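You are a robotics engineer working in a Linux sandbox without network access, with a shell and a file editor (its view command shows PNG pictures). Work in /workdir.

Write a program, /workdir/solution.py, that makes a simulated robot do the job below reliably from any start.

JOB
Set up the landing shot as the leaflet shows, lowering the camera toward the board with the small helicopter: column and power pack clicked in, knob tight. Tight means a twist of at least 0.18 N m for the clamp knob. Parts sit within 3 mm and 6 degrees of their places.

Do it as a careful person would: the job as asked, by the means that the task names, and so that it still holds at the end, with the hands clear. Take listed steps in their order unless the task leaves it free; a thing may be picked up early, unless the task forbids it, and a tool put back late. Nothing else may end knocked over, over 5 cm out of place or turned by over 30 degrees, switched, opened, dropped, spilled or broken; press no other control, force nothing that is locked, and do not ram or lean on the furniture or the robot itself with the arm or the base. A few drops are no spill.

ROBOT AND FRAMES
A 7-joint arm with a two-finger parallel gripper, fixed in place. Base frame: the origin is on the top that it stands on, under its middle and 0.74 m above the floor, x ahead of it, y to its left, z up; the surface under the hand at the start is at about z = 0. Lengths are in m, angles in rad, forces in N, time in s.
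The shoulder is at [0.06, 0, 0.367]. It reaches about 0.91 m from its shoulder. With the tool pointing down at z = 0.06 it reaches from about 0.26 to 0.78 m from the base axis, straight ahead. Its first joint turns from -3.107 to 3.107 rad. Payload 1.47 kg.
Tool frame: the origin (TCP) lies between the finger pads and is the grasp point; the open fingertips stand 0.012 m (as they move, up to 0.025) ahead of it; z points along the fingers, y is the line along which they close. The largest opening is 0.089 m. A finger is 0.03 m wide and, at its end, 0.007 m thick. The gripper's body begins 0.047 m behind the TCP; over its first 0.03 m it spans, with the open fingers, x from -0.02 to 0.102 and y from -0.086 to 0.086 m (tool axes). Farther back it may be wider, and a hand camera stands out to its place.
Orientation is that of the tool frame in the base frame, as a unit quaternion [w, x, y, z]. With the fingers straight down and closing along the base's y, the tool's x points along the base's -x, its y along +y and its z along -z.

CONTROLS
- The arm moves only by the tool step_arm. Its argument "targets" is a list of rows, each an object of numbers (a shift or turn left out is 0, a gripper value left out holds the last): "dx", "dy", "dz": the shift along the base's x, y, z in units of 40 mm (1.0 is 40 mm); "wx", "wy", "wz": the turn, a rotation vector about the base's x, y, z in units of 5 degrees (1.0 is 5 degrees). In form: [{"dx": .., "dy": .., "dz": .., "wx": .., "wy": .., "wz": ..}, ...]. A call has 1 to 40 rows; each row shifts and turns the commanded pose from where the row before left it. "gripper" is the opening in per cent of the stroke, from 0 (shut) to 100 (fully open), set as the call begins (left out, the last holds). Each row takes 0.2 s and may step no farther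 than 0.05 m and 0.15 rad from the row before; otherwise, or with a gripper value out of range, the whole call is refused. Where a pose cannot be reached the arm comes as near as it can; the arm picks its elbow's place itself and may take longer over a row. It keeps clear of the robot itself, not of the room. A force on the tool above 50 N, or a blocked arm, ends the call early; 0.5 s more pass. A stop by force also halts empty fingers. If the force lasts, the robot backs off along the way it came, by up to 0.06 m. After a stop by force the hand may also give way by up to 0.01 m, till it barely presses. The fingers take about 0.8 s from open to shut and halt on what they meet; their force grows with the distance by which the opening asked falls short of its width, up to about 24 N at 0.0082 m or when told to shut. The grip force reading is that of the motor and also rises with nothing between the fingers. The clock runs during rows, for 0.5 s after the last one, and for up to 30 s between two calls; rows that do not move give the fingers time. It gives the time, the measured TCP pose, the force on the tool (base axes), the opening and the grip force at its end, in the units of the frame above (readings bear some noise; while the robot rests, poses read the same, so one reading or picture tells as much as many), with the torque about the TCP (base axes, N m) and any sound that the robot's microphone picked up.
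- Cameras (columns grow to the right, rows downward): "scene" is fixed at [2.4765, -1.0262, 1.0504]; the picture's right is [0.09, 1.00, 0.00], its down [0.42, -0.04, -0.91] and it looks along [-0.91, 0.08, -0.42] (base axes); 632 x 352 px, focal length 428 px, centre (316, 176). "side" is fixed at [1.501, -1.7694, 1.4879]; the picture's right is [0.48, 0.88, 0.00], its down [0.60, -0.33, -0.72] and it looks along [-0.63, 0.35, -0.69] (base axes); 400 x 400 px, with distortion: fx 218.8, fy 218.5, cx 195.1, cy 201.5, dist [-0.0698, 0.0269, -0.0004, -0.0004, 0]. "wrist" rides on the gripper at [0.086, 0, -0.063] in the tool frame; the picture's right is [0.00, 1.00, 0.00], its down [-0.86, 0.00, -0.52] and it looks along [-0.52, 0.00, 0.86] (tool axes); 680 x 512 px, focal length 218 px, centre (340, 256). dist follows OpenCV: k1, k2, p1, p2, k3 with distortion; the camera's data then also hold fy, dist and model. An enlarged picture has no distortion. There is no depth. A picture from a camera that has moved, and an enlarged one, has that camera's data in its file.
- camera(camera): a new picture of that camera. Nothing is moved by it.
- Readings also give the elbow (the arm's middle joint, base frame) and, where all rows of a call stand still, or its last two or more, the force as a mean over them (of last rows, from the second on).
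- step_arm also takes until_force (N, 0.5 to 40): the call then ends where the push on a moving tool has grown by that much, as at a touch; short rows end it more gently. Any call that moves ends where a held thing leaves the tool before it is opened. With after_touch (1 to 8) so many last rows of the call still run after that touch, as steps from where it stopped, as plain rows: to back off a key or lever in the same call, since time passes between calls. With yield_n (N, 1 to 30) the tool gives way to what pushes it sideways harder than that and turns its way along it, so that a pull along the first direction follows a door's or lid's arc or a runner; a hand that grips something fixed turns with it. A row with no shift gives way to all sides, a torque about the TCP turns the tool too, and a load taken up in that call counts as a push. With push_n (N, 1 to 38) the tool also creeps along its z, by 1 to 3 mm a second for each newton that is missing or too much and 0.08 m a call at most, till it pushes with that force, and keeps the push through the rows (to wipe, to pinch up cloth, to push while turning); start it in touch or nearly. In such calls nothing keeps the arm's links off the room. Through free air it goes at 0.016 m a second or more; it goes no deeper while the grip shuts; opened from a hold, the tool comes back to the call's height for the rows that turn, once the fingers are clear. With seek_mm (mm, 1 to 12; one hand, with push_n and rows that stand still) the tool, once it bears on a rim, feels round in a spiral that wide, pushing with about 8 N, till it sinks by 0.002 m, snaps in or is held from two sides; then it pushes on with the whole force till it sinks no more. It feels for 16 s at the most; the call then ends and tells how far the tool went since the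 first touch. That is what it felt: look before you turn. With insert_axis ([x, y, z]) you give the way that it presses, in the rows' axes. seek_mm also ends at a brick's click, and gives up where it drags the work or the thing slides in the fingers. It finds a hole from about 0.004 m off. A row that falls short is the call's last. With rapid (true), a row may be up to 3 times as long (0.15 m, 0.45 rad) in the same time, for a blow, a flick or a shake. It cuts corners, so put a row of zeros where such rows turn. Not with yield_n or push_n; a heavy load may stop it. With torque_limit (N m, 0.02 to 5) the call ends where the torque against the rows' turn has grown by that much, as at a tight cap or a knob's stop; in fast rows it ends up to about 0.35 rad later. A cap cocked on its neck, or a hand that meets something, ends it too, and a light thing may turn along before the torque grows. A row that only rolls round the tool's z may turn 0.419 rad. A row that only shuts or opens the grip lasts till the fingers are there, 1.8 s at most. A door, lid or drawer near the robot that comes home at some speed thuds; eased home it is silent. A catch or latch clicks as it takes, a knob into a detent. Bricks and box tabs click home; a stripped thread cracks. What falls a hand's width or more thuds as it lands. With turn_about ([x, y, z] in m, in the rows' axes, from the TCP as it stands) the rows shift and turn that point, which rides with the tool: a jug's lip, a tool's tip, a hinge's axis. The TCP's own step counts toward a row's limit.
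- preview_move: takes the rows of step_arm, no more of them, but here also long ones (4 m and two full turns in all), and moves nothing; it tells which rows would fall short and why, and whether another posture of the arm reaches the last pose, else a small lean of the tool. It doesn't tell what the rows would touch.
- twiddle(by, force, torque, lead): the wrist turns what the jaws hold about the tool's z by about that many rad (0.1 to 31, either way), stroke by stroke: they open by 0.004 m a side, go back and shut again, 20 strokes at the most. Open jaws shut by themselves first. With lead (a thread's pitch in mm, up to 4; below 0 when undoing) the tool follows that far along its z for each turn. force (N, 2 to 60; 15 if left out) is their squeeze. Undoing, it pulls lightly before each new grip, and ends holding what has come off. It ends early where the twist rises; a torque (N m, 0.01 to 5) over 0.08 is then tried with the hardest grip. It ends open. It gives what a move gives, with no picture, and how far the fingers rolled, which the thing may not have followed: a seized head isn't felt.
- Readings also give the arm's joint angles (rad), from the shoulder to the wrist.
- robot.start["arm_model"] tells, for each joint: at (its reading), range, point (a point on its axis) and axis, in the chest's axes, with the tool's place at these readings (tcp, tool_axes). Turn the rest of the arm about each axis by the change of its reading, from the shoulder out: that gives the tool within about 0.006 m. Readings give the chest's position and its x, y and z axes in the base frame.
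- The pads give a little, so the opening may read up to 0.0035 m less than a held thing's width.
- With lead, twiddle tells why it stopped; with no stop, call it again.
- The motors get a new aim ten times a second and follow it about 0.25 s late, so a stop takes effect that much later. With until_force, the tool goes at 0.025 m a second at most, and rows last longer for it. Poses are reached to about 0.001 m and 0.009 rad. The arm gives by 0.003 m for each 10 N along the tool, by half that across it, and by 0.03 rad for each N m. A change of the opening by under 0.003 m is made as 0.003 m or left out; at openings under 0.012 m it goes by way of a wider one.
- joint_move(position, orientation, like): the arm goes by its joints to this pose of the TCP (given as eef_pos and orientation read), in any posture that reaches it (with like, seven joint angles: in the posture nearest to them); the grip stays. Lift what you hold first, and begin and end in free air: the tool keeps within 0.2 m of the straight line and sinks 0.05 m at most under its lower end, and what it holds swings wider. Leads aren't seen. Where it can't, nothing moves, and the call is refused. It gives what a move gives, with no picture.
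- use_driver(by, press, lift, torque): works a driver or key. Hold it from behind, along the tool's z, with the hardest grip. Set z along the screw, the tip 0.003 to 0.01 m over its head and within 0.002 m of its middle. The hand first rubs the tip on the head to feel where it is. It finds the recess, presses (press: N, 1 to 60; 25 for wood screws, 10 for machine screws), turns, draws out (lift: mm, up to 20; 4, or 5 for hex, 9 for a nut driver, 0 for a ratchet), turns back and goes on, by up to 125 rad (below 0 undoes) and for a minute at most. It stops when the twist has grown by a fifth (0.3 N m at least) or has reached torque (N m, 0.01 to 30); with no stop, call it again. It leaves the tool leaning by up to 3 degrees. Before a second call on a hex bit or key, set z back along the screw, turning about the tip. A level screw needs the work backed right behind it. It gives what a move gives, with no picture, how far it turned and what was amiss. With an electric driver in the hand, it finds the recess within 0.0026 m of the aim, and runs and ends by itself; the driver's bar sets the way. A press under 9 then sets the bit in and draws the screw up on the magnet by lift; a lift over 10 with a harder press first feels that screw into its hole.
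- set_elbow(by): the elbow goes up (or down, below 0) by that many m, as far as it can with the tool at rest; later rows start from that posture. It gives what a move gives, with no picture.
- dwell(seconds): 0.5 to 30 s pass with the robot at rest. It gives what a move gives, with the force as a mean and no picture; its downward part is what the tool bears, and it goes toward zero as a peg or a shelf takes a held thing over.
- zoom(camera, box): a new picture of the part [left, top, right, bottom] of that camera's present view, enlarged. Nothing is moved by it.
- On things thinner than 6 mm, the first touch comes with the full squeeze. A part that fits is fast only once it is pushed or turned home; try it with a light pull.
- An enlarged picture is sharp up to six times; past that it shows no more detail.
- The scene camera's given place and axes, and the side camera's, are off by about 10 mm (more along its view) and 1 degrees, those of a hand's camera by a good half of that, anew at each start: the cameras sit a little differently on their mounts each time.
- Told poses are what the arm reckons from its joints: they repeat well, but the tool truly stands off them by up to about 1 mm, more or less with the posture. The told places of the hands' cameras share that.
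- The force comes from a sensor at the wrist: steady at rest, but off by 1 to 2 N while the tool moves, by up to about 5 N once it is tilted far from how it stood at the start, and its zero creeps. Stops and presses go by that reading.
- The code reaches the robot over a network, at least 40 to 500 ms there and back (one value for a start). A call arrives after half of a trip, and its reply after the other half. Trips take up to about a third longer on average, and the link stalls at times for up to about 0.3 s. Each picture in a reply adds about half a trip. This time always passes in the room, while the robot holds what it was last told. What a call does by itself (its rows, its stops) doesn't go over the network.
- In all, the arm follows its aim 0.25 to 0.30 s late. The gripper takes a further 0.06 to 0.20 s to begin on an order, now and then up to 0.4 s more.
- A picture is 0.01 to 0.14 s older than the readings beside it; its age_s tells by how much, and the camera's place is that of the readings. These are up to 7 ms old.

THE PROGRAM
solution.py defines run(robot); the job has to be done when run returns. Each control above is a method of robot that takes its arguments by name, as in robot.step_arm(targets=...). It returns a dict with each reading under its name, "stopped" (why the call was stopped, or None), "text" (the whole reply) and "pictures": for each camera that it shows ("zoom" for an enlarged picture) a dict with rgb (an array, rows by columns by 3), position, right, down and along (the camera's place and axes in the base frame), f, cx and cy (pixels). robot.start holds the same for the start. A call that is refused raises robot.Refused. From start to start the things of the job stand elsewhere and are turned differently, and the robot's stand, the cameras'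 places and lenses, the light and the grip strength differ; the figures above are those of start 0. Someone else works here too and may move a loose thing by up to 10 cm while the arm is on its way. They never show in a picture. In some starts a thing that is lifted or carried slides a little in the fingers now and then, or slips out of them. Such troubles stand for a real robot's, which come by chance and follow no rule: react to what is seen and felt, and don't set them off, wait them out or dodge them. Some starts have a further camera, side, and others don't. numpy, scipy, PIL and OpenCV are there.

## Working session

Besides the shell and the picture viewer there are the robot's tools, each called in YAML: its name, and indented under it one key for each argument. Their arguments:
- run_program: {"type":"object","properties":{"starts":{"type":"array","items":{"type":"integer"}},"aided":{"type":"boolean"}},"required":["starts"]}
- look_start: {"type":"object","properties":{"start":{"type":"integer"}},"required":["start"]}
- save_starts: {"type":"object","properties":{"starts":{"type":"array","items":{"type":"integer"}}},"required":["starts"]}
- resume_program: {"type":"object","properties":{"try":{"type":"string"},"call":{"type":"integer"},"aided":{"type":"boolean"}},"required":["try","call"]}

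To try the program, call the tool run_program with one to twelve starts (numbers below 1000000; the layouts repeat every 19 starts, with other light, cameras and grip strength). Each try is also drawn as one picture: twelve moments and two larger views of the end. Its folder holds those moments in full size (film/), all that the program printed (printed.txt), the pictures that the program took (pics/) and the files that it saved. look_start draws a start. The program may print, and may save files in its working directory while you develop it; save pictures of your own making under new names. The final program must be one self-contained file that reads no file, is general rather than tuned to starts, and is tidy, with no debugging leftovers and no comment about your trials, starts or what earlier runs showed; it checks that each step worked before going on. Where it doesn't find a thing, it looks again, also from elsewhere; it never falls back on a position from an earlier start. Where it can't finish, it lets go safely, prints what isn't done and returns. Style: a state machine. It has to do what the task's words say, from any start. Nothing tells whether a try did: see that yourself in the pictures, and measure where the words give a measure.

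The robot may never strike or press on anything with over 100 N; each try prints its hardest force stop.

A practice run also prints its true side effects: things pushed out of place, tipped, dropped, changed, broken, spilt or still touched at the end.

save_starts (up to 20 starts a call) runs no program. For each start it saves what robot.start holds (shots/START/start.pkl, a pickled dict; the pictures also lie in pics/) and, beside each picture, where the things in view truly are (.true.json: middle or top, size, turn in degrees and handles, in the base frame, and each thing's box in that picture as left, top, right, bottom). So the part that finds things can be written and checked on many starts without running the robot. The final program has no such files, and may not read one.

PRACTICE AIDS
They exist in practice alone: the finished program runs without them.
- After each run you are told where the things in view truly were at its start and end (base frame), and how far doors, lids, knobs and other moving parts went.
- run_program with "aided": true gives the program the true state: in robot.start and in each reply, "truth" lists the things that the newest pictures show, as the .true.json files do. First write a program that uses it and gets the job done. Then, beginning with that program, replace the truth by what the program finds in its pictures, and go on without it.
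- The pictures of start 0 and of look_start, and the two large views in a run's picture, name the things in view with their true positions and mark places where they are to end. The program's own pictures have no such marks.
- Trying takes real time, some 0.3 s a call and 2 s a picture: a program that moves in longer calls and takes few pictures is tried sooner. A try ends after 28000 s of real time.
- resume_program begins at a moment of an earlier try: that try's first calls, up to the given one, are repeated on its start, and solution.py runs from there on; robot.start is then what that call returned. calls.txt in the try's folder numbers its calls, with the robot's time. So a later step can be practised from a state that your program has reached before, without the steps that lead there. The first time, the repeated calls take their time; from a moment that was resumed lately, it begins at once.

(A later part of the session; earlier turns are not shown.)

```bash
cd /workdir && cat src/50_motion.py src/55_grasp.py src/60_pilot.py
```

```text
# -------------------------------------------------------------- kinematics
class Kinematics:
    """Forward and inverse kinematics for many poses at once, from the robot's own arm model."""

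    def __init__(self, start):
        model, chest = start['arm_model'], np.array(start['chest position'])
        self.at = np.array(model['at'])
        self.lo, self.hi = np.array(model['range']).T
        self.point, self.axis = np.array(model['point']) + chest, unit(np.array(model['axis']))
        self.tool = frame(Rot.from_matrix(np.array(model['tool_axes']).T).as_matrix(), model['tcp'] + chest)
        self.cross = np.cross(np.eye(3), self.axis[:, None])
        self.bends = np.linspace(3.1, 0.42, 60)
        span = self.forward(np.outer(self.bends, np.eye(7)[3]))[1][:, 4] - self.point[1]
        self.spans, self.leans = norm(span), np.arctan2(span[:, 0], span[:, 2])

    def forward(self, q):
        """Tool poses, points on the joints' axes and those axes for rows of joint angles."""
        d = np.atleast_2d(q) - self.at
        R, t = np.broadcast_to(np.eye(3), (len(d), 3, 3)), np.zeros((len(d), 3))
        points, axes = np.empty((2, len(d), 7, 3))
        sin, versine = np.sin(d)[..., None, None], 1 - np.cos(d)[..., None, None]
        for j, K in enumerate(self.cross):
            points[:, j], axes[:, j] = R @ self.point[j] + t, R @ self.axis[j]
            R = R @ (np.eye(3) + sin[:, j] * K + versine[:, j] * (K @ K))
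            t = points[:, j] - R @ self.point[j]
        T = np.tile(np.eye(4), (len(d), 1, 1))
        T[:, :3, :3], T[:, :3, 3] = R, t
        return T @ self.tool, points, axes

    def inverse(self, goals, q, rounds=20, margin=0.06):
        """Damped least squares from the seeds q; gives the angles and which rows reached their goal."""
        lo, hi = self.lo + margin, self.hi - margin
        q = np.clip(np.atleast_2d(q), lo, hi)
        goals, live = np.broadcast_to(goals, (len(q), 4, 4)), np.arange(len(q))
        for _ in range(rounds):
            T, points, axes = self.forward(q[live])
            spin = Rot.from_matrix(goals[live, :3, :3] @ T[:, :3, :3].transpose(0, 2, 1)).as_rotvec()
            miss = np.hstack([goals[live, :3, 3] - T[:, :3, 3], 0.3 * spin])
            J = np.concatenate([np.cross(axes, T[:, None, :3, 3] - points), 0.3 * axes], 2).transpose(0, 2, 1)
            off = norm(miss) > 2e-4
            live, miss, J = live[off], miss[off], J[off]
            if not len(live):
                break
            size = norm(miss)[:, None]
            miss, damping = miss * np.minimum(1, 0.12 / size), (1e-5 + 0.02 * np.minimum(size, 0.1))[..., None]
            for _ in range(2):
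                Jt = J.transpose(0, 2, 1)
                dq = (Jt @ np.linalg.solve(J @ Jt + damping * np.eye(6), miss[..., None]))[..., 0]
                J = J * ~(((q[live] <= lo) & (dq < 0)) | ((q[live] >= hi) & (dq > 0)))[:, None]
            q[live] = np.clip(q[live] + dq, lo, hi)
        return q, ~np.isin(np.arange(len(q)), live)

    def seeds(self, goals):
        """For each goal, rough postures with the elbow up or to a side and the wrist either way."""
        out = []
        span = apply(goals, (0, 0, -0.247)) - self.point[1]
        reach = np.hypot(span[:, 0], span[:, 1])
        span[:, :2] *= (1 - 0.04 / np.maximum(reach, 0.08))[:, None]
        for swing in (0, 0.7, -0.7):
            q = np.zeros((len(goals), 7))
            q[:, 2], q[:, 3] = swing, np.interp(norm(span), self.spans, self.bends)
            q[:, 1] = np.arctan2(norm(span[:, :2]), span[:, 2]) - np.interp(norm(span), self.spans, self.leans)
            wrist = self.forward(q)[1][:, 4] - self.point[1]
            q[:, 0] = np.arctan2(span[:, 1], span[:, 0]) - np.arctan2(wrist[:, 1], wrist[:, 0])
            M = self.forward(q)[0][:, :3, :3].transpose(0, 2, 1) @ goals[:, :3, :3]
            for way in (1, -1):
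                q[:, 4] = np.arctan2(-way * M[:, 1, 2], -way * M[:, 0, 2])
                q[:, 5] = way * np.arccos(np.clip(M[:, 2, 2], -1, 1))
                q[:, 6] = np.arctan2(-way * M[:, 2, 1], way * M[:, 2, 0])
                out.append(q.copy())
        return np.stack(out, 1)

    def strain(self, q):
        """How awkward postures are: near the joints' ends, stretched out or with the elbow swung aside."""
        room = np.minimum(q - self.lo, self.hi - q)
        return ((np.maximum(0, 1 - room / 0.45) ** 2).sum(-1) + np.maximum(0, 1.1 - q[..., 3])
                + 0.15 * np.abs(q[..., 2]) + 0.05 * np.abs(q[..., 4]) + 0.3 * (q[..., 5] < 0.25))


# ---------------------------------------------------------------- planning
def clearance(spheres, boxes):
    """The least gap between each set of spheres (..., n, 4) and the boxes, up to 0.05."""
    points, radii = spheres[..., :3].reshape(-1, 3), spheres[..., 3].ravel()
    gap = np.full(len(points), 0.05)
    for T, half, rounded in boxes:
        span = np.abs(T[:3, :3]) @ half + 0.05
        near = np.nonzero(np.abs(points[:, 0] - T[0, 3]) - radii < span[0])[0]
        near = near[(np.abs(points[near, 1:] - T[1:3, 3]) - radii[near, None] < span[1:]).all(1)]
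        if len(near):
            local = np.abs((points[near] - T[:3, 3]) @ T[:3, :3])
            out = np.column_stack([norm(local[:, :2]) - half[0], local[:, 2] - half[2]]) if rounded else local - half
            gap[near] = np.minimum(gap[near], norm(np.maximum(out, 0)) + np.minimum(out.max(1), 0) - radii[near])
    return gap.reshape(spheres.shape[:-1]).min(-1)


def lowest(T, spheres):
    """The height of the lowest point of spheres that ride on one pose or on each of a stack of poses."""
    return (T[..., 2, :3] @ spheres[:, :3].T - spheres[:, 3]).min(-1) + T[..., 2, 3]


def placed(T, boxes):
    return [(T @ pose, half, rounded) for pose, half, rounded in boxes]


def carried(T, spheres):
    """Spheres (n, 4) carried by one pose or by each of a stack of poses."""
    centres = apply(T, spheres[:, :3])
    return np.concatenate([centres, np.broadcast_to(spheres[:, 3:], centres.shape[:-1] + (1,))], -1)


class Planner:
    """Finds clear postures and clear ways between them."""

    def __init__(self, start):
        self.kin = Kinematics(start)
        self.random = np.random.default_rng(0)

    def gaps(self, q, boxes, load=None):
        """For rows of joint angles, the least gap of the arm's links and of the spheres riding on the tool."""
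        T, points, axes = self.kin.forward(q)
        shoulder, elbow, wrist, flange = points[:, 1], points[:, 3], points[:, 4], T[:, :3, 3] - 0.247 * T[:, :3, 2]
        links = [(wrist - s * axes[:, 4], r) for s, r in ((0, 0.062), (0.07, 0.068), (0.15, 0.066), (0.23, 0.066))]
        links += [(wrist + s * axes[:, 5], 0.052) for s in (-0.04, 0.04)]
        links += [((wrist + flange) / 2, 0.056), (elbow, 0.1), (elbow / 2 + (wrist - 0.23 * axes[:, 4]) / 2, 0.075)]
        spheres = np.stack([np.column_stack([centre, np.full(len(T), r)]) for centre, r in links], 1)
        gap = np.minimum(clearance(spheres, boxes), (spheres[..., 2] - spheres[..., 3]).min(1))
        if load is not None:
            spheres = carried(T, load)
            gap = np.minimum(gap, clearance(spheres, boxes))
            for share in (0.3, 0.65, 1):
                upper_arm = shoulder + share * (elbow - shoulder)
                gap = np.minimum(gap, (norm(spheres[..., :3] - upper_arm[:, None]) - spheres[..., 3]).min(1) - 0.085)
        return gap

    def postures(self, tracks, boxes, near=None):
        """For each track of tool poses (n, k, 4, 4), the best posture at its first pose from which the
        arm follows all of it with its links clear, and that posture's cost (infinite without one)."""
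        seeds = self.kin.seeds(tracks[:, -1])
        if near is not None:
            seeds = np.concatenate([seeds, np.broadcast_to(near, (len(seeds), 1, 7))], 1)
        n, m = seeds.shape[:2]
        q, cost, live = seeds.reshape(-1, 7), np.zeros(n * m), np.arange(n * m)
        for k in reversed(range(tracks.shape[1])):
            if len(live):
                new, good = self.kin.inverse(tracks[live // m, k], q[live])
                if k < tracks.shape[1] - 1:
                    good &= np.abs(new - q[live]).max(1) < 0.9
                gap = self.gaps(new, boxes)
                cost[live] = np.maximum(cost[live], self.kin.strain(new) + np.maximum(0, 1 - gap / 0.04))
                q[live] = new
                live = live[good & (gap > 0.005)]
        if near is not None:
            cost += 0.04 * np.abs(q - near).sum(1)
        cost = np.where(np.isin(np.arange(n * m), live), cost, np.inf).reshape(n, m)
        best = cost.argmin(1)
        return q.reshape(n, m, 7)[np.arange(n), best], cost.min(1)

    def route(self, start, goal, boxes, load, floor, margin=0.035):
        """Joint waypoints from start to goal that keep the load above a floor, and everything clear by a
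        margin that narrows only close to the two ends."""
        ends = np.array([start, goal])
        room = np.minimum(self.gaps(ends, boxes, load) - 0.003, margin)
        floor = min(floor, lowest(self.kin.forward(ends)[0], load).min()) - 0.01
        weights = np.array([1, 1, 0.7, 0.7, 0.4, 0.4, 0.2])

        def clear(q):
            away = norm((q[:, None] - ends) * weights)
            return ((self.gaps(q, boxes, load) > np.minimum((room + 0.06 * away).min(1), margin))
                    & (lowest(self.kin.forward(q)[0], load) > floor))

        def joined(a, b):
            steps = int(norm((b - a) * weights) / 0.025) + 2
            return clear(np.linspace(a, b, steps)).all()

        if joined(start, goal):
            return [goal]
        trees = [[(start, None)], [(goal, None)]]
        raised = [self.raised(q, height) for height in (0.08, 0.16, 0.26) for q in ends]
        for attempt in range(600):
            aim = raised.pop(0) if raised else self.detour(start, goal, attempt)
            if not clear(aim[None])[0]:
                continue
            links = []
            for tree in trees:
                nearest = sorted(tree, key=lambda node: norm((node[0] - aim) * weights))[:2]
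                parent = next((node for node in nearest if joined(node[0], aim)), None)
                if parent is not None:
                    tree.append((aim, parent))
                    links.append(parent)
            if len(links) == 2:
                way = self.ancestry(links[0])[::-1] + [aim] + self.ancestry(links[1])
                short = [0]
                while short[-1] < len(way) - 1:
                    here = short[-1]
                    short.append(next((k for k in range(len(way) - 1, here + 1, -1) if joined(way[here], way[k])),
                                      here + 1))
                return [way[k] for k in short[1:]]
        raise Trouble('no clear way for the arm')

    def raised(self, q, height):
        return self.kin.inverse(shift(0, 0, height) @ self.kin.forward(q)[0][0], q)[0][0]

    def detour(self, start, goal, attempt):
        q = start + self.random.uniform(-0.1, 1.1) * (goal - start)
        q = q + self.random.normal(size=7) * min(0.15 + 0.01 * attempt, 0.8)
        return self.raised(q, self.random.uniform(0, 0.25))

    @staticmethod
    def ancestry(node):
        return [node[0]] + (Planner.ancestry(node[1]) if node[1] is not None else [])


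# --------------------------------------------------------------- the robot
class Arm:
    """The robot's controls in terms of poses, and its latest readings."""

    def __init__(self, robot):
        self.robot, self.mount, self.tone = robot, CAMERA_IN_TOOL, None
        self.focal = robot.start['pictures']['wrist']['f']
        self.read(robot.start)

    def read(self, reply):
        w, x, y, z = reply['orientation']
        self.pose = frame(Rot.from_quat([x, y, z, w]).as_matrix(), reply['eef_pos'])
        self.q, self.width = np.array(reply['joint angles']), reply['width']
        self.force = np.array(reply.get('mean force', reply['contact_force']))
        self.stopped, self.text = reply['stopped'], reply['text']
        return reply

    def call(self, control, **arguments):
        try:
            return getattr(self.robot, control)(**arguments)
        except self.robot.Refused as refusal:
            raise Trouble(f'{control} was refused: {refusal}')

    @staticmethod
    def rows(move, spin, step):
        count = int(max(1, np.ceil(norm(move) / step), np.ceil(norm(spin) / 0.1)))
        values = np.r_[np.array(move) / 0.04, np.array(spin) / np.radians(5)] / count
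        return [dict(zip(('dx', 'dy', 'dz', 'wx', 'wy', 'wz'), map(float, values)))] * count

    def step(self, rows, **options):
        for first in range(0, len(rows), 40):
            self.read(self.call('step_arm', targets=rows[first:first + 40], **options))
            if self.stopped:
                break
        return not self.stopped

    def move_by(self, move, spin=(0, 0, 0), step=0.02, **options):
        """A straight move; tells whether it ran to its end."""
        return self.step(self.rows(move, spin, step), **options)

    def move_to(self, T, step=0.02, **options):
        return self.move_by(T[:3, 3] - self.pose[:3, 3], rotation_between(self.pose, T), step, **options)

    def can_move_to(self, T):
        rows = self.rows(T[:3, 3] - self.pose[:3, 3], rotation_between(self.pose, T), 0.02)
        return 'fall short' not in self.call('preview_move', targets=rows[:40])['text']

    def swing_to(self, T, q):
        x, y, z, w = Rot.from_matrix(T[:3, :3]).as_quat().tolist()
        self.read(self.call('joint_move', position=T[:3, 3].tolist(), orientation=[w, x, y, z], like=q.tolist()))

    def set_opening(self, width):
        self.step([{}], gripper=float(np.clip(100 * width / STROKE, 0, 100)))

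    def rest(self):
        """Stand still for a moment; gives the mean force."""
        self.step([{}] * 3)
        return self.force

    def look(self, points=None, border=0.008):
        """A picture of the hand camera; with points, enlarged to them and a border round them."""
        if points is not None:
            local = apply(inv(self.pose @ self.mount), points)
            depth = np.maximum(local[:, 2:], 0.02)
            uv = self.focal * local[:, :2] / depth + (340, 256)
            low, high = (uv - self.focal * border / depth).min(0), (uv + self.focal * border / depth).max(0)
            half = max(57, *((high - low) / 2 * (1, 4 / 3))) * np.array([1, 0.753])
            if half[0] < 310:
                middle = np.clip((low + high) / 2, half, (680, 512) - half)
                reply = self.call('zoom', camera='wrist', box=np.r_[middle - half, middle + half].astype(int).tolist())
                return View(reply['pictures']['zoom'], self.pose, self.mount, self.width, self.tone)
        view = View(self.call('camera', camera='wrist')['pictures']['wrist'], self.pose, self.mount, self.width)
        self.tone = view.tone
        return view



# ------------------------------------------------------------------ grasps
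BACK_OFF = shift(0, 0, -0.055)
CARRY_HEIGHT = 0.085
LEAST_SLACK = 0.008


def over(tools, spheres, rise=0.):
    """The tool poses lifted by rise, and further till what rides on them is at carrying height."""
    lifted = np.array(tools)
    lifted[..., 2, 3] += np.maximum(rise, CARRY_HEIGHT - lowest(lifted, spheres))
    return lifted


def hand_gaps(tools, width, slack, boxes):
    """How clear of the boxes the hand stays as it slides in to these poses with some slack, and shuts."""
    gap = clearance(carried(tools, hand_spheres(width)), boxes)
    for back in (0, 0.012, 0.03, 0.055):
        live = gap > 0
        spheres = carried(tools[live] @ shift(0, 0, -back), hand_spheres(min(width + slack, STROKE)))
        gap[live] = np.minimum(gap[live], clearance(spheres, boxes))
    return gap


class Grasps:
    """The ways to hold one part, as tool poses in its frame. A family shares a grip and an attitude."""

    def __init__(self, part, planner):
        self.part, self.planner, self.shunned = part, planner, []
        families = [family for grip in part.grips for family in self.families(grip) if len(family[0])]
        self.poses, self.widths, self.cost, self.depth, self.aside = map(np.concatenate, zip(*families))
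        self.family = np.repeat(np.arange(len(families)), [len(family[0]) for family in families])
        if part is KNOB:
            self.aside[(self.poses[:, 2, 2] > -0.999) | (norm(self.poses[:, :2, 3]) > 1e-4)] = np.inf

    def families(self, grip):
        part, centre, tip = self.part, grip.points.mean(0), fingertip(grip.width)
        down = -UP if abs(grip.axis[2]) < 0.99 else np.array([1., 0, 0])
        z = unit(down - (down @ grip.axis) * grip.axis)
        upright = np.column_stack([np.cross(grip.axis, z), grip.axis, z])
        ends = np.array(list(itertools.product(np.arange(-12, 13) * 0.005, [0], np.arange(-24, 33) * 0.002)))
        for lean, flip in itertools.product(np.arange(24) * np.pi / 12, (0, np.pi) if part.folds == 1 else (0,)):
            R = upright @ turn(0, lean, 0) @ turn(0, 0, flip)
            spots = (grip.points[::1 + len(grip.points) // 80] - centre) @ R
            behind = ends[:, None, 2] - spots[:, 2]
            inside = np.minimum(0.015 - np.abs(spots[:, 0] - ends[:, None, 0]), np.minimum(behind, 0.03 - behind))
            held = np.clip(inside / 0.003, 0, 1)
            good = np.nonzero(held.sum(1) >= grip.share * held.sum(1).max())[0]
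            contact = held[good] @ spots / held[good].sum(1, keepdims=True)
            lever = norm((contact - (part.balance - centre) @ R)[:, ::2])
            cost = (0.8 * (1 - held[good].sum(1) / held.sum(1).max()) + part.weight * lever / 0.06
                    + 20 * np.abs(contact[:, 0] - ends[good, 0]) + 10 * np.abs(ends[good, 2] - contact[:, 2] - 0.012))
            poses = np.tile(frame(R), (len(good), 1, 1))
            poses[:, :3, 3] = centre + (ends[good] - (0, 0, tip)) @ R.T
            order = np.argsort(cost)
            order = order[np.unique(np.linspace(0, 1, 50) ** 1.5 * (len(order) - 1) // 1).astype(int)]
            order = order[clearance(carried(poses[order], hand_spheres(grip.width)[PAD_SPHERES:]), part.boxes) > 0.002]
            yield (poses[order], np.full(len(order), grip.width), cost[order], ends[good[order], 2],
                   25 * norm((centre + contact[order] @ R.T)[:, :2]) * (part.bearer is not None))

    def over_table(self, poses):
        """Tool poses (grasp, pose) for the part at these poses, and their costs with only the table in the way."""
        tools = poses @ self.poses[:, None]
        lean = np.arccos(np.clip(-tools[..., 2, 2], -1, 1))
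        cost = np.where(lean < 1.62, 0.7 * lean ** 2 + 2 * np.abs(tools[..., 2, 1]), np.inf)
        for width in np.unique(self.widths):
            rows = self.widths == width
            height = np.minimum(*(lowest(tools[rows], hand_spheres(width + slack)) for slack in (0, 0.02)))
            cost[rows] += np.where(height > 0.0012, np.maximum(0, 0.5 - height / 0.006), np.inf)
        return tools, cost

    def rate(self, poses, boxes, rise, wanted=True):
        """The cost of each wanted grasp (rows) with the part at each pose (columns); infinite where the hand
        or the arm can't slide in, shut and lift the part by rise."""
        tools, cost = self.over_table(poses)
        cost[~np.broadcast_to(wanted, len(cost))] = np.inf
        for width in np.unique(self.widths):
            i, j = np.nonzero(np.isfinite(cost) & (self.widths == width)[:, None])
            gap = hand_gaps(tools[i, j], width, LEAST_SLACK, boxes)
            cost[i, j] += np.where(gap > 0.0015, 1.5 * np.maximum(0, 1 - gap / 0.009) ** 2, np.inf)
        i, j = np.nonzero(np.isfinite(cost))
        if len(i):
            group = np.unique(self.family[i] * len(poses) + j, return_inverse=True)[1]
            order = np.lexsort((self.depth[i], group))
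            first = np.searchsorted(group[order], np.arange(group.max() + 1))
            shallow, deep = order[first], order[np.r_[first[1:], len(order)] - 1]
            strain = self.postures(tools[i[deep], j[deep]], boxes, rise)[1][group]
            shallow = shallow[np.isinf(strain[shallow])]
            if len(shallow):
                strain[shallow] = self.postures(tools[i[shallow], j[shallow]], boxes, rise)[1]
            cost[i, j] += strain
            for T in self.shunned:
                like = (np.abs(tools[i, j, :3, :3] - T[:3, :3]).max((1, 2)) < 0.3)
                cost[i, j] += 1.5 * (like & (norm(tools[i, j, :3, 3] - T[:3, 3]) < 0.06))
        return cost

    def postures(self, tools, boxes, rise):
        backed, hand = tools @ BACK_OFF, hand_spheres(0.05)
        return self.planner.postures(np.stack([over(backed, hand), backed, tools, over(tools, hand, rise)], 1), boxes)

    def plan(self, here, home, boxes, spots, regrasp=1.6):
        """The best grasp of the part lying at here, as its index and the part's twin that it is for, and the
        poses on the table at which to set the part down, if it can't well be taken straight home."""
        part = self.part
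        pick = self.rate(here @ part.twins, boxes, 0.06)
        finish = self.rate(home @ part.twins, boxes, part.depth + 0.03).min(1) + self.aside
        stances = [self.over_table(stance @ part.twins)[1] for stance in part.stances]
        on_table = np.array([cost.min(1) for cost in stances]).T
        unsteady = np.array([0. if stance is part.stances[0] else 0.8 for stance in part.stances])
        onward = np.full(len(stances), np.inf)
        for _ in range(3):
            by_table = regrasp + on_table + unsteady + onward
            after = self.cost + np.minimum(finish, by_table.min(1))
            onward = (on_table + after[:, None]).min(0)
        total = pick.min(1) + after
        for _ in range(6):
            best = np.argmin(total)
            if np.isinf(total[best]):
                break
            twin = part.twins[pick[best].argmin()]
            if finish[best] <= by_table[best].min():
                return best, twin, None
            k = by_table[best].argmin()
            useful = on_table[:, k] + after < onward[k] + 0.7
            stage = self.stage(best, part.stances[k], stances[k].argmin(1), useful, after, boxes, spots)
            if stage is not None:
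                return best, twin, stage
            total[self.family == self.family[best]] = np.inf
        raise Trouble(f'no way to grasp the {part.name}')

    def stage(self, grasp, stance, twin_for, useful, after, boxes, spots):
        """The pose in a stance at which the part is best set down with one grasp and taken with a useful other."""
        twins, best = self.part.twins, (np.inf, None)
        for rank, spot in enumerate(spots):
            poses = np.array([flat(*spot[:2], yaw) @ stance for yaw in np.arange(12) * np.pi / 6])
            down = self.rate(poses @ twins[twin_for[grasp]], boxes, 0.06, np.arange(len(after)) == grasp)[grasp]
            up = np.min([(self.rate(poses @ twins[k], boxes, 0.06, useful & (twin_for == k)) + after[:, None]).min(0)
                         for k in np.unique(twin_for[useful])], axis=0)
            body = clearance(carried(poses, self.part.spheres), boxes)
            cost = np.where(body > 0.012, down + up + 0.2 * rank - 10 * body, np.inf)
            if cost.min() < best[0]:
                best = (cost.min(), poses[cost.argmin()] @ twins[twin_for[grasp]])
        return best[1]


class Scene:
    """What is known of the table, and the floor above which the hand is safe from what is not known."""

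    def __init__(self):
        self.board = self.leaflet = None
        self.parts, self.floor = {}, 0.29
        self.spots = np.array([(x, y, 0.) for x in np.arange(-0.8, 0.8, 0.025) for y in np.arange(-0.8, 0.8, 0.025)])
        self.is_table = np.zeros(len(self.spots), bool)

    def boxes(self, but=None):
        boxes = list(STAND_BOXES)
        if self.board is not None:
            boxes += placed(self.board, BOARD_BOXES + WALL_BOXES)
            if self.leaflet is None:
                boxes += placed(self.board, [box(640, 300, 0, 280, 0, 270)])
        if self.leaflet is not None:
            boxes += placed(self.leaflet, LEAFLET_BOXES)
        return boxes + [b for part, T in self.parts.items() if part is not but for b in placed(T, part.boxes)]

    def bodies(self, but=None):
        fixed = [(STAND, np.eye(4)), (BOARD, self.board), (LEAFLET, self.leaflet)]
        loose = [(part.shape, T) for part, T in self.parts.items() if part is not but]
        return [(shape, T) for shape, T in fixed + loose if T is not None]

    def map_table(self, view):
        uv = view.project(self.spots)
        seen = view.contains(uv)
        self.is_table[seen] |= view.colours['table'][tuple(uv[seen].astype(int).T[::-1])]

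    def free_spots(self, part, near):
        """Roomy places on the table for a part, within easy reach and not far from near, the best first."""
        outside = self.spots[~self.is_table]
        spots = np.array([spot for spot in self.spots[self.is_table & (np.abs(norm(self.spots) - 0.48) < 0.17)]
                          if norm(outside - spot).min() > 0.045]).reshape(-1, 3)
        ball = np.column_stack([spots + (0, 0, 0.02), np.full(len(spots), part.shape.radius + 0.03)])
        cost = -40 * clearance(ball[:, None], self.boxes(part)) + 4 * np.abs(norm(spots) - 0.48) + norm(spots - near)
        best = []
        for spot in spots[np.argsort(cost)]:
            if all(norm(spot - other) > 0.09 for other in best):
                best.append(spot)
        return best[:4]


ATTITUDES = np.array([frame(turn(lean * np.cos(way), lean * np.sin(way), 0) @ turn(0, 0, yaw) @ turn(0, np.pi, 0))
                      for lean in (0, 0.3, 0.6, 0.9) for way in np.arange(8 if lean else 1) * np.pi / 4
                      for yaw in np.arange(12) * np.pi / 6])


class Pilot:
    """Takes the hand, and what it holds, through the free space of the scene."""

    def __init__(self, robot, scene):
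        self.arm, self.planner, self.scene = Arm(robot), Planner(robot.start), scene
        self.held = self.in_hand = None

    def load(self):
        spheres = hand_spheres(self.arm.width)
        return spheres if self.held is None else np.vstack([spheres, carried(self.in_hand, self.held.spheres)])

    def travel(self, T, q):
        """Go by the joints to the pose T in the posture q, in legs short enough to run as planned."""
        kin = self.planner.kin
        legs = self.planner.route(self.arm.q, q, self.scene.boxes(), self.load(), self.scene.floor)
        here = self.arm.q
        while legs:
            way = kin.forward(np.linspace(here, legs[0], 11))[0][:, :3, 3]
            if (norm(way - np.linspace(way[0], way[-1], 11)).max() > 0.1
                    or way[:, 2].min() < min(way[0, 2], way[-1, 2]) - 0.03):
                legs.insert(0, (here + legs[0]) / 2)
                continue
            here = legs.pop(0)
            self.arm.swing_to(kin.forward(here)[0][0] if legs else T, here)
            if self.arm.stopped:
                raise Trouble(f'the arm was stopped: {self.arm.stopped}')

    def face(self, point, distance, slant, unlike=()):
        """Bring the camera to see the point from about this far and this far off the vertical,
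        with the hand turned otherwise than in the poses unlike."""
        boxes = self.scene.boxes()
        for scale in (1, 1.25, 1.6, 2.2):
            poses = ATTITUDES.copy()
            aim = apply(self.arm.mount, scale * distance * unit(np.array([0, -0.3, 1])))
            poses[:, :3, 3] = point - poses[:, :3, :3] @ aim
            rays = unit(apply(poses, self.arm.mount[:3, 3]) - point)
            cost = 2 * np.abs(np.arccos(rays[:, 2]) - slant)
            for T in unlike:
                cost += 0.6 * np.maximum(0, 1.4 - Rot.from_matrix(poses[:, :3, :3] @ T[:3, :3].T).magnitude())
                cost += 1.5 * np.maximum(0, 0.45 - norm(poses[:, 2, :3] - T[2, :3]))
            sight = point + rays[:, None] * np.linspace(0.05, scale * distance, 12)[:, None]
            cost += 2 * (clearance(np.dstack([sight, np.full(sight.shape[:2], 0.01)]), boxes) < 0)
            free = (clearance(carried(poses, self.load()), boxes) > 0.025) & (lowest(poses, self.load()) > self.scene.floor)
            if free.any():
                q, strain = self.planner.postures(poses[free, None], boxes, self.arm.q)
                best = np.argmin(strain + cost[free])
                if strain[best] + cost[free][best] < 1.5 * scale:
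                    return self.travel(poses[free][best], q[best])
        raise Trouble('no place to look from')
```

```bash
cd /workdir && cat dev/lib.py dev/keep.py dev/e3.py dev/t5.py dev/layouts.py dev/build.sh
```

```text
import glob as _g
for _f in sorted(_g.glob('/workdir/src/*.py')): exec(compile(open(_f).read(),_f,'exec'))
import pickle, json, glob, time, sys, os
np.set_printoptions(precision=4,suppress=True,linewidth=200)
def show(name,rgb): cv2.imwrite(name,np.ascontiguousarray(rgb[...,::-1]))
def draw(view, bodies, others=(), im=None, col=(255,0,255)):
    im=view.rgb.copy() if im is None else im
    for shape,T in bodies:
        idx=view.visible_edges(shape,T,[b for b in list(bodies)+list(others) if b[0] is not shape])
        for u,v in view.project(apply(T,shape.points[idx])):
            cv2.circle(im,(int(u*16),int(v*16)),int(16*.8),col,-1,cv2.LINE_AA,4)
    return im
def label(im,s):
    im=np.ascontiguousarray(im); cv2.putText(im,str(s),(4,22),0,.7,(0,0,0),4); cv2.putText(im,str(s),(4,22),0,.7,(255,255,0),2); return im
def grid(ims,cols,sc=1,name='/workdir/pics/m.png'):
    ims=[cv2.resize(i,None,fx=sc,fy=sc,interpolation=cv2.INTER_AREA) for i in ims]
    while len(ims)%cols: ims.append(ims[0]*0)
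    show(name,np.vstack([np.hstack(ims[i:i+cols]) for i in range(0,len(ims),cols)]))
def start_of(s): return pickle.load(open(f'/workdir/shots/{s}/start.pkl','rb'))
def truth_of(s):
    T={}
    for f in glob.glob(f'/workdir/shots/{s}/pics/*.true.json'):
        for t in json.load(open(f))['things']: T[t['name']]=t
    return T
class FakeRobot:
    def __init__(s,st): s.start=st
def ldv(f,mount=None):
    p=pickle.load(open(f,'rb')); p['rgb']=cv2.imdecode(p['png'],1)
    v=View(p,p['tool'],p['mount'] if mount is None else mount,p['width']); v.p=p
    tr=p.get('truth') or []
    if isinstance(tr,dict): tr=tr['things']
    v.truth={t['name']:t for t in tr}
    return v
NAMES={'black boulder':BLACK_BOULDER,'white boulder':WHITE_BOULDER,'small helicopter':HELICOPTER,'column':COLUMN,'camera bracket':BRACKET,'clamp knob':KNOB,'ring lamp':LAMP,'descent camera':CAMERA,'power pack':PACK}
def true_pose(t):
    p=NAMES[t['name']]; R=turn(0,0,np.radians(t['yaw']))
    if t['tilt']>45: R=R@(turn(0,np.radians(t['tilt']),0) if p is COLUMN else turn(-np.radians(t['tilt']),0,0))
    mid=p.shape.middle*[1,1,1] if 'boulder' not in p.name else np.array([0,0,.015])
    return frame(R,t['centre'])@shift(*-mid)

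import pickle, time
np.set_printoptions(precision=4,suppress=True,linewidth=200)
LAST={}
_call=Arm.call
def _c(self,control,**k):
    r=_call(self,control,**k)
    if r.get('truth'):
        LAST['truth']=r['truth']
    if 'time_s' in r: LAST['t']=r['time_s']
    return r
Arm.call=_c
def keep(view,name,**extra):
    pickle.dump(dict(png=cv2.imencode('.png',view.rgb)[1],f=view.f,cx=view.c[0]+.5,cy=view.c[1]+.5,tool=view.tool,mount=inv(view.tool)@view.pose,width=view.width,truth=LAST.get('truth'),**extra),open(name+'.pkl','wb'))
def things(tr):
    if isinstance(tr,dict): tr=tr.get('things',tr)
    return {t['name']:t for t in tr}
def face2(pilot,point,dist,slant,az):
    boxes=pilot.scene.boxes(); arm=pilot.arm
    d=-np.array([np.sin(slant)*np.cos(az),np.sin(slant)*np.sin(az),np.cos(slant)])
    poses=[]
    for dd in (dist,dist*1.3,dist*1.7):
      for pv in (-0.7,-0.3,0.05):
        for pu in (-0.5,0,0.5):
          a=arm.mount[:3,:3]@unit(np.array([pu,pv,1]))
          R0=Rot.align_vectors([d],[a])[0].as_matrix()
          for r in np.arange(12)*np.pi/6:
            R=turn(*(d*r))@R0
            poses.append(frame(R,point-d*dd-R@arm.mount[:3,3]))
    poses=np.array(poses); cost=np.repeat([0,.5,1.],len(poses)//3)
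    free=clearance(carried(poses,pilot.load()),boxes+STAND_BOXES)>0.025
    sight=point-d*np.linspace(0.045,dist,12)[:,None]
    if not free.any() or clearance(np.c_[sight,np.full(12,.012)],boxes[1:])<0: return False
    q,st=pilot.planner.postures(poses[free,None],boxes,arm.q)
    b=np.argmin(st+cost[free])
    if st[b]>2: return False
    try: pilot.travel(poses[free][b],q[b])
    except Trouble as e: print(e); return False
    return True
class Fake:
    def __init__(s,t):
        s.boxes=[box(*(1000*np.array(t['size'][:2])),-500*t['size'][2],500*t['size'][2])]
def run(robot):
    scene=Scene(); pilot=Pilot(robot,scene); arm=pilot.arm
    TR=things(robot.start['truth'])
    view=View(robot.start['pictures']['wrist'],arm.pose,arm.mount,arm.width)
    spot,scene.board=find_board(view); tried=[]
    while scene.board is None:
        pilot.face(spot,0.45,0.3,tried); tried.append(arm.pose)
        spot,scene.board=find_board(arm.look())
    scene.unknown=180
    views,seen=[],[]
    for k in range(5):
        t=time.time()
        pilot.face(scene.board[:3,3],0.3,0.45,[v.tool for v in views])
        v=arm.look(apply(scene.board,BOARD.v),0.03)
        T,s=fit(BOARD,scene.board,[v],np.array([.02]*3+[.03]*3),0.02)
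        T,s=fit(BOARD,T,[v],np.array([.02]*3+[.03]*3),0.003)
        views.append(v); seen.append(T)
        keep(v,f'board_{k}')
        print(k,LAST['t'],round(s,2),v.tool[2,:3],v.pose[2,3].round(2),end='')
        if k>=2:
            m,b,rms=calibrate(views,seen,scene.board)
            print('  cal',(1000*(m[:3,3]-CAMERA_IN_TOOL[:3,3])).round(1),(1000*rotation_between(CAMERA_IN_TOOL,m)).round(1),b[:3,3],round(yaw_of(b),4),round(1000*rms,2),end='')
        print()
    arm.mount,scene.board=m,b
    pickle.dump((m,b),open('cal.pkl','wb'))
    pilot.face(apply(scene.board,(0,0.2,0.12)),0.36,0.8)
    v=arm.look(); keep(v,'leaf_0'); TR.update(things(LAST['truth']))
    L,s=fit(LEAFLET,b@LEAFLET_USUALLY,[v],on_table(.05,.1),0.08)
    L,s=fit(LEAFLET,L,[v],on_table(.05,.1),0.02); print('leaf',s,L[:3,3],yaw_of(L))
    keep(arm.look(apply(L@frame(turn(-0.47,0,0),(0,-0.0965,0)),[(0,0,0),(.21,0,0),(0,0,.1),(.21,0,.1)])),'leaf_1')
    got=set()
    for k,p in enumerate([(0.25,-0.1,0),(0,-0.25,0),(-0.25,-0.1,0)]):
        pilot.face(apply(scene.board,p),0.42,0.2)
        v=arm.look(); keep(v,f'wide_{k}'); tr=things(LAST['truth']); TR.update(tr)
        for n,t in tr.items():
            c=np.array(t['centre']); uv=v.project(c)
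            if 'leaflet' in n or n in got or not (30<uv[0]<650 and 30<uv[1]<290): continue
            got.add(n)
            keep(arm.look(c[None],max(t['size'])/2+0.03),f'z_{n.replace(" ","-")}')
    print(len(got))
    if not BOULDERS: return
    scene.unknown=0
    for n,t in TR.items():
        if 'leaflet' not in n: scene.parts[Fake(t)]=frame(turn(0,0,np.radians(t['yaw']))@(turn(0,np.radians(t['tilt']),0) if n=='column' else turn(np.radians(t['tilt']),0,0)),t['centre'])
    for n in ('black boulder','white boulder'):
        c=np.array(TR[n]['centre']); k=0
        for az in np.arange(12)*np.pi/6:
            for sl in ([0.02] if az==0 else [])+([0.45] if round(az/(np.pi/6))%3==0 else [])+([0.9] if round(az/(np.pi/6))%2==1 else [])+[1.35]:
                if face2(pilot,c,0.17,sl,az) or (sl>1.3 and face2(pilot,c,0.17,1.15,az)):
                    keep(arm.look(c[None],0.032),f'{n[:5]}_{k}'); k+=1
        print(n,k,LAST['t'])
BOULDERS=False
exec(open('/workdir/dev/lib.py').read())
LAY=pickle.load(open('/workdir/dev/layouts.pkl','rb'))
pl=Planner(start_of(0)); t=time.time(); GR={p:Grasps(p,pl) for p in PARTS}; print(round(time.time()-t,1),[len(g.cost) for g in GR.values()])
def home(p,b): return (b if p.bearer is None else home(p.bearer,b))@p.seat
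for s in [int(a) for a in sys.argv[1:]] or range(19):
    sc=Scene(); sc.board=LAY[s]['board']; sc.leaflet=LAY[s]['leaflet']; sc.parts={NAMES[n]:T for n,T in LAY[s]['parts'].items()}
    loc=apply(inv(sc.board),sc.spots); sc.is_table=(loc[:,1]>-.42)&(loc[:,1]<.33)&(np.abs(loc[:,0])<.55)
    out='%2d'%s; t=time.time()
    for p in PARTS:
        if p in sc.parts:
            out+=' '+p.name[:3]
            for k in range(4):
                here=sc.parts[p]
                try: i,tw,stage=GR[p].plan(here,home(p,sc.board),sc.boxes(p),sc.free_spots(p,here[:3,3]))
                except Trouble: out+=' FAIL'; break
                G=GR[p].poses[i]; lean=lambda T:round(np.degrees(np.arccos(np.clip(-T[2,2],-1,1))))
                out+=' %d>%d'%(lean(here@tw@G),lean((home(p,sc.board) if stage is None else stage)@G))
                if stage is None: break
                sc.parts[p]=stage; out+='*'
            out+='|'
        sc.parts[p]=home(p,sc.board)
    print(out,round(time.time()-t),flush=True)
# offline copy of every layout (truth + board + leaflet) for planner tests
exec(open('/workdir/dev/lib.py').read())
EX={1:{'clamp knob':None},9:{'clamp knob':[.217,-.063,.009]},5:{'white boulder':([.157,-.139,.015],-7)},13:{'black boulder':([.161,.252,.015],38)},16:{'power pack':([.155,.231,.01],-92)}}
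out={}
for s in range(19):
    st=start_of(s); a=Arm(FakeRobot(st)); v=View(st['pictures']['wrist'],a.pose,a.mount,a.width)
    b=find_board(v)[1]; b=flat(*b[:2,3],yaw_of(b)); TR=truth_of(s)
    for k in (19,38,57):
        if os.path.exists(f'/workdir/shots/{s+k}'): TR.update(truth_of(s+k))
    for n,e in EX.get(s,{}).items():
        if e is None or n in TR: continue
        c,y=e if len(e)==2 else (e,0)
        TR[n]=dict(name=n,centre=c,yaw=y,tilt=90 if 'pack' in n else 0)
    L=flat(*TR['camera rig leaflet']['centre'][:2],np.radians(TR['camera rig leaflet']['yaw'])) if 'camera rig leaflet' in TR else place_leaflet(v,b)
    if L is None: L=b@LEAFLET_USUALLY; print('no leaflet',s)
    out[s]=dict(board=b,leaflet=L,parts={n:true_pose(t) for n,t in TR.items() if n in NAMES})
    if len(out[s]['parts'])<9: print(s,set(NAMES)-set(TR))
pickle.dump(out,open('/workdir/dev/layouts.pkl','wb'))
#!/bin/bash
cd /workdir; cat src/*.py "$@" > solution.py; python -m py_compile solution.py && wc -l solution.py; rm -rf __pycache__
```

View /workdir/start0/pics/000_scene.png

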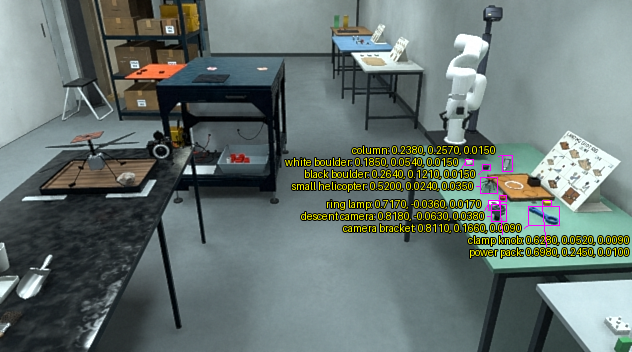

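```bash
cd /workdir && ls runs runs/013 runs/013/* | head -60; ls shots shots/0 shots/0/pics; cat shots/0/pics/000_scene.true.json | head -c 5000
```

```text
runs:
002_start4
003_start4
004_start4
005_start10
007_start11
008_start4
009_start1
010_start4
011_start0
011_start11
012_start9
013_start0
013_start16
013_start21
013_start22
013_start24
013_start26
013_start31
013_start32
013_start33
013_start37
shots:
0
1
10
1000
1001
11
12
13
14
15
16
17
18
19
2
20
3
35
38
4
5
54
6
7
8
9

shots/0:
pics
start.pkl

shots/0/pics:
000_scene.json
000_scene.png
000_scene.true.json
000_side.json
000_side.png
000_side.true.json
000_wrist.json
000_wrist.png
000_wrist.true.json
{"time_s": 0.0, "things": [{"name": "black boulder", "centre": [0.264, 0.121, 0.015], "size": [0.042, 0.035, 0.03], "yaw": 32.0, "tilt": 0, "foot_top_z": [0.0, 0.03], "box": [482, 164, 490, 170]}, {"name": "white boulder", "centre": [0.185, 0.054, 0.015], "size": [0.042, 0.034, 0.03], "yaw": 82.0, "tilt": 0, "foot_top_z": [0.0, 0.03], "box": [465, 159, 473, 165]}, {"name": "small helicopter", "centre": [0.52, 0.024, 0.035], "size": [0.124, 0.055, 0.069], "yaw": 128.0, "tilt": 0, "foot_top_z": [0.0, 0.069], "box": [480, 177, 497, 193]}, {"name": "camera bracket", "centre": [0.811, 0.166, 0.009], "size": [0.054, 0.146, 0.018], "yaw": 110.0, "tilt": 0, "foot_top_z": [0.0, 0.018], "box": [528, 206, 559, 225]}, {"name": "ring lamp", "centre": [0.717, -0.036, 0.017], "size": [0.052, 0.052, 0.034], "yaw": -70.0, "tilt": 0, "foot_top_z": [0.0, 0.034], "box": [488, 200, 500, 210]}, {"name": "descent camera", "centre": [0.818, -0.063, 0.038], "size": [0.044, 0.044, 0.075], "yaw": 114.0, "tilt": 0, "foot_top_z": [0.0, 0.075], "box": [491, 204, 506, 221]}, {"name": "column", "centre": [0.238, 0.257, 0.015], "size": [0.036, 0.036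, 0.172], "yaw": -33.0, "tilt": 94, "foot_top_z": [-0.009, 0.039], "box": [502, 155, 512, 171]}, {"name": "clamp knob", "centre": [0.628, 0.052, 0.009], "size": [0.032, 0.032, 0.018], "yaw": -167.0, "tilt": 0, "foot_top_z": [0.0, 0.018], "box": [499, 195, 506, 201]}, {"name": "power pack", "centre": [0.698, 0.245, 0.01], "size": [0.03, 0.02, 0.026], "yaw": -92.0, "tilt": 90, "foot_top_z": [0.0, 0.02], "box": [542, 200, 551, 206]}]}ls: cannot access 'runs/013': No such file or directory
ls: cannot access 'runs/013/*': No such file or directory
```

```bash
cd /workdir && ls pics runs/013_start0 runs/00[2-5]*/pics | head -120
```

```text
pics:
leaf0.png
leaf1.png
leaf2.png
m.png
m1.png
wr0.png
wr1.png

runs/002_start4/pics:
000_scene.json
000_scene.png
000_side.json
000_side.png
000_wrist.json
000_wrist.png
003_wrist.json
003_wrist.png
004_zoom.json
004_zoom.png

runs/003_start4/pics:
000_scene.json
000_scene.png
000_side.json
000_side.png
000_wrist.json
000_wrist.png
005_wrist.json
005_wrist.png
006_zoom.json
006_zoom.png
007_zoom.json
007_zoom.png
008_zoom.json
008_zoom.png
009_zoom.json
009_zoom.png
010_zoom.json
010_zoom.png
011_zoom.json
011_zoom.png
012_zoom.json
012_zoom.png
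013_zoom.json
013_zoom.png
014_zoom.json
014_zoom.png
015_zoom.json
015_zoom.png
016_zoom.json
016_zoom.png
017_zoom.json
017_zoom.png

runs/004_start4/pics:
000_scene.json
000_scene.png
000_side.json
000_side.png
000_wrist.json
000_wrist.png
005_zoom.json
005_zoom.png
007_zoom.json
007_zoom.png
009_zoom.json
009_zoom.png
017_zoom.json
017_zoom.png
022_zoom.json
022_zoom.png

runs/005_start10/pics:
000_scene.json
000_scene.png
000_side.json
000_side.png
000_wrist.json
000_wrist.png

runs/013_start0:
board_0.pkl
board_1.pkl
board_2.pkl
board_3.pkl
board_4.pkl
cal.pkl
cal2.pkl
calls.txt
film
film.png
leaf_0.pkl
leaf_1.pkl
pics
printed.txt
solution.py
wide_0.pkl
wide_1.pkl
wide_2.pkl
z_black-boulder.pkl
z_camera-bracket.pkl
z_clamp-knob.pkl
z_column.pkl
z_descent-camera.pkl
z_power-pack.pkl
z_ring-lamp.pkl
z_small-helicopter.pkl
z_white-boulder.pkl
```

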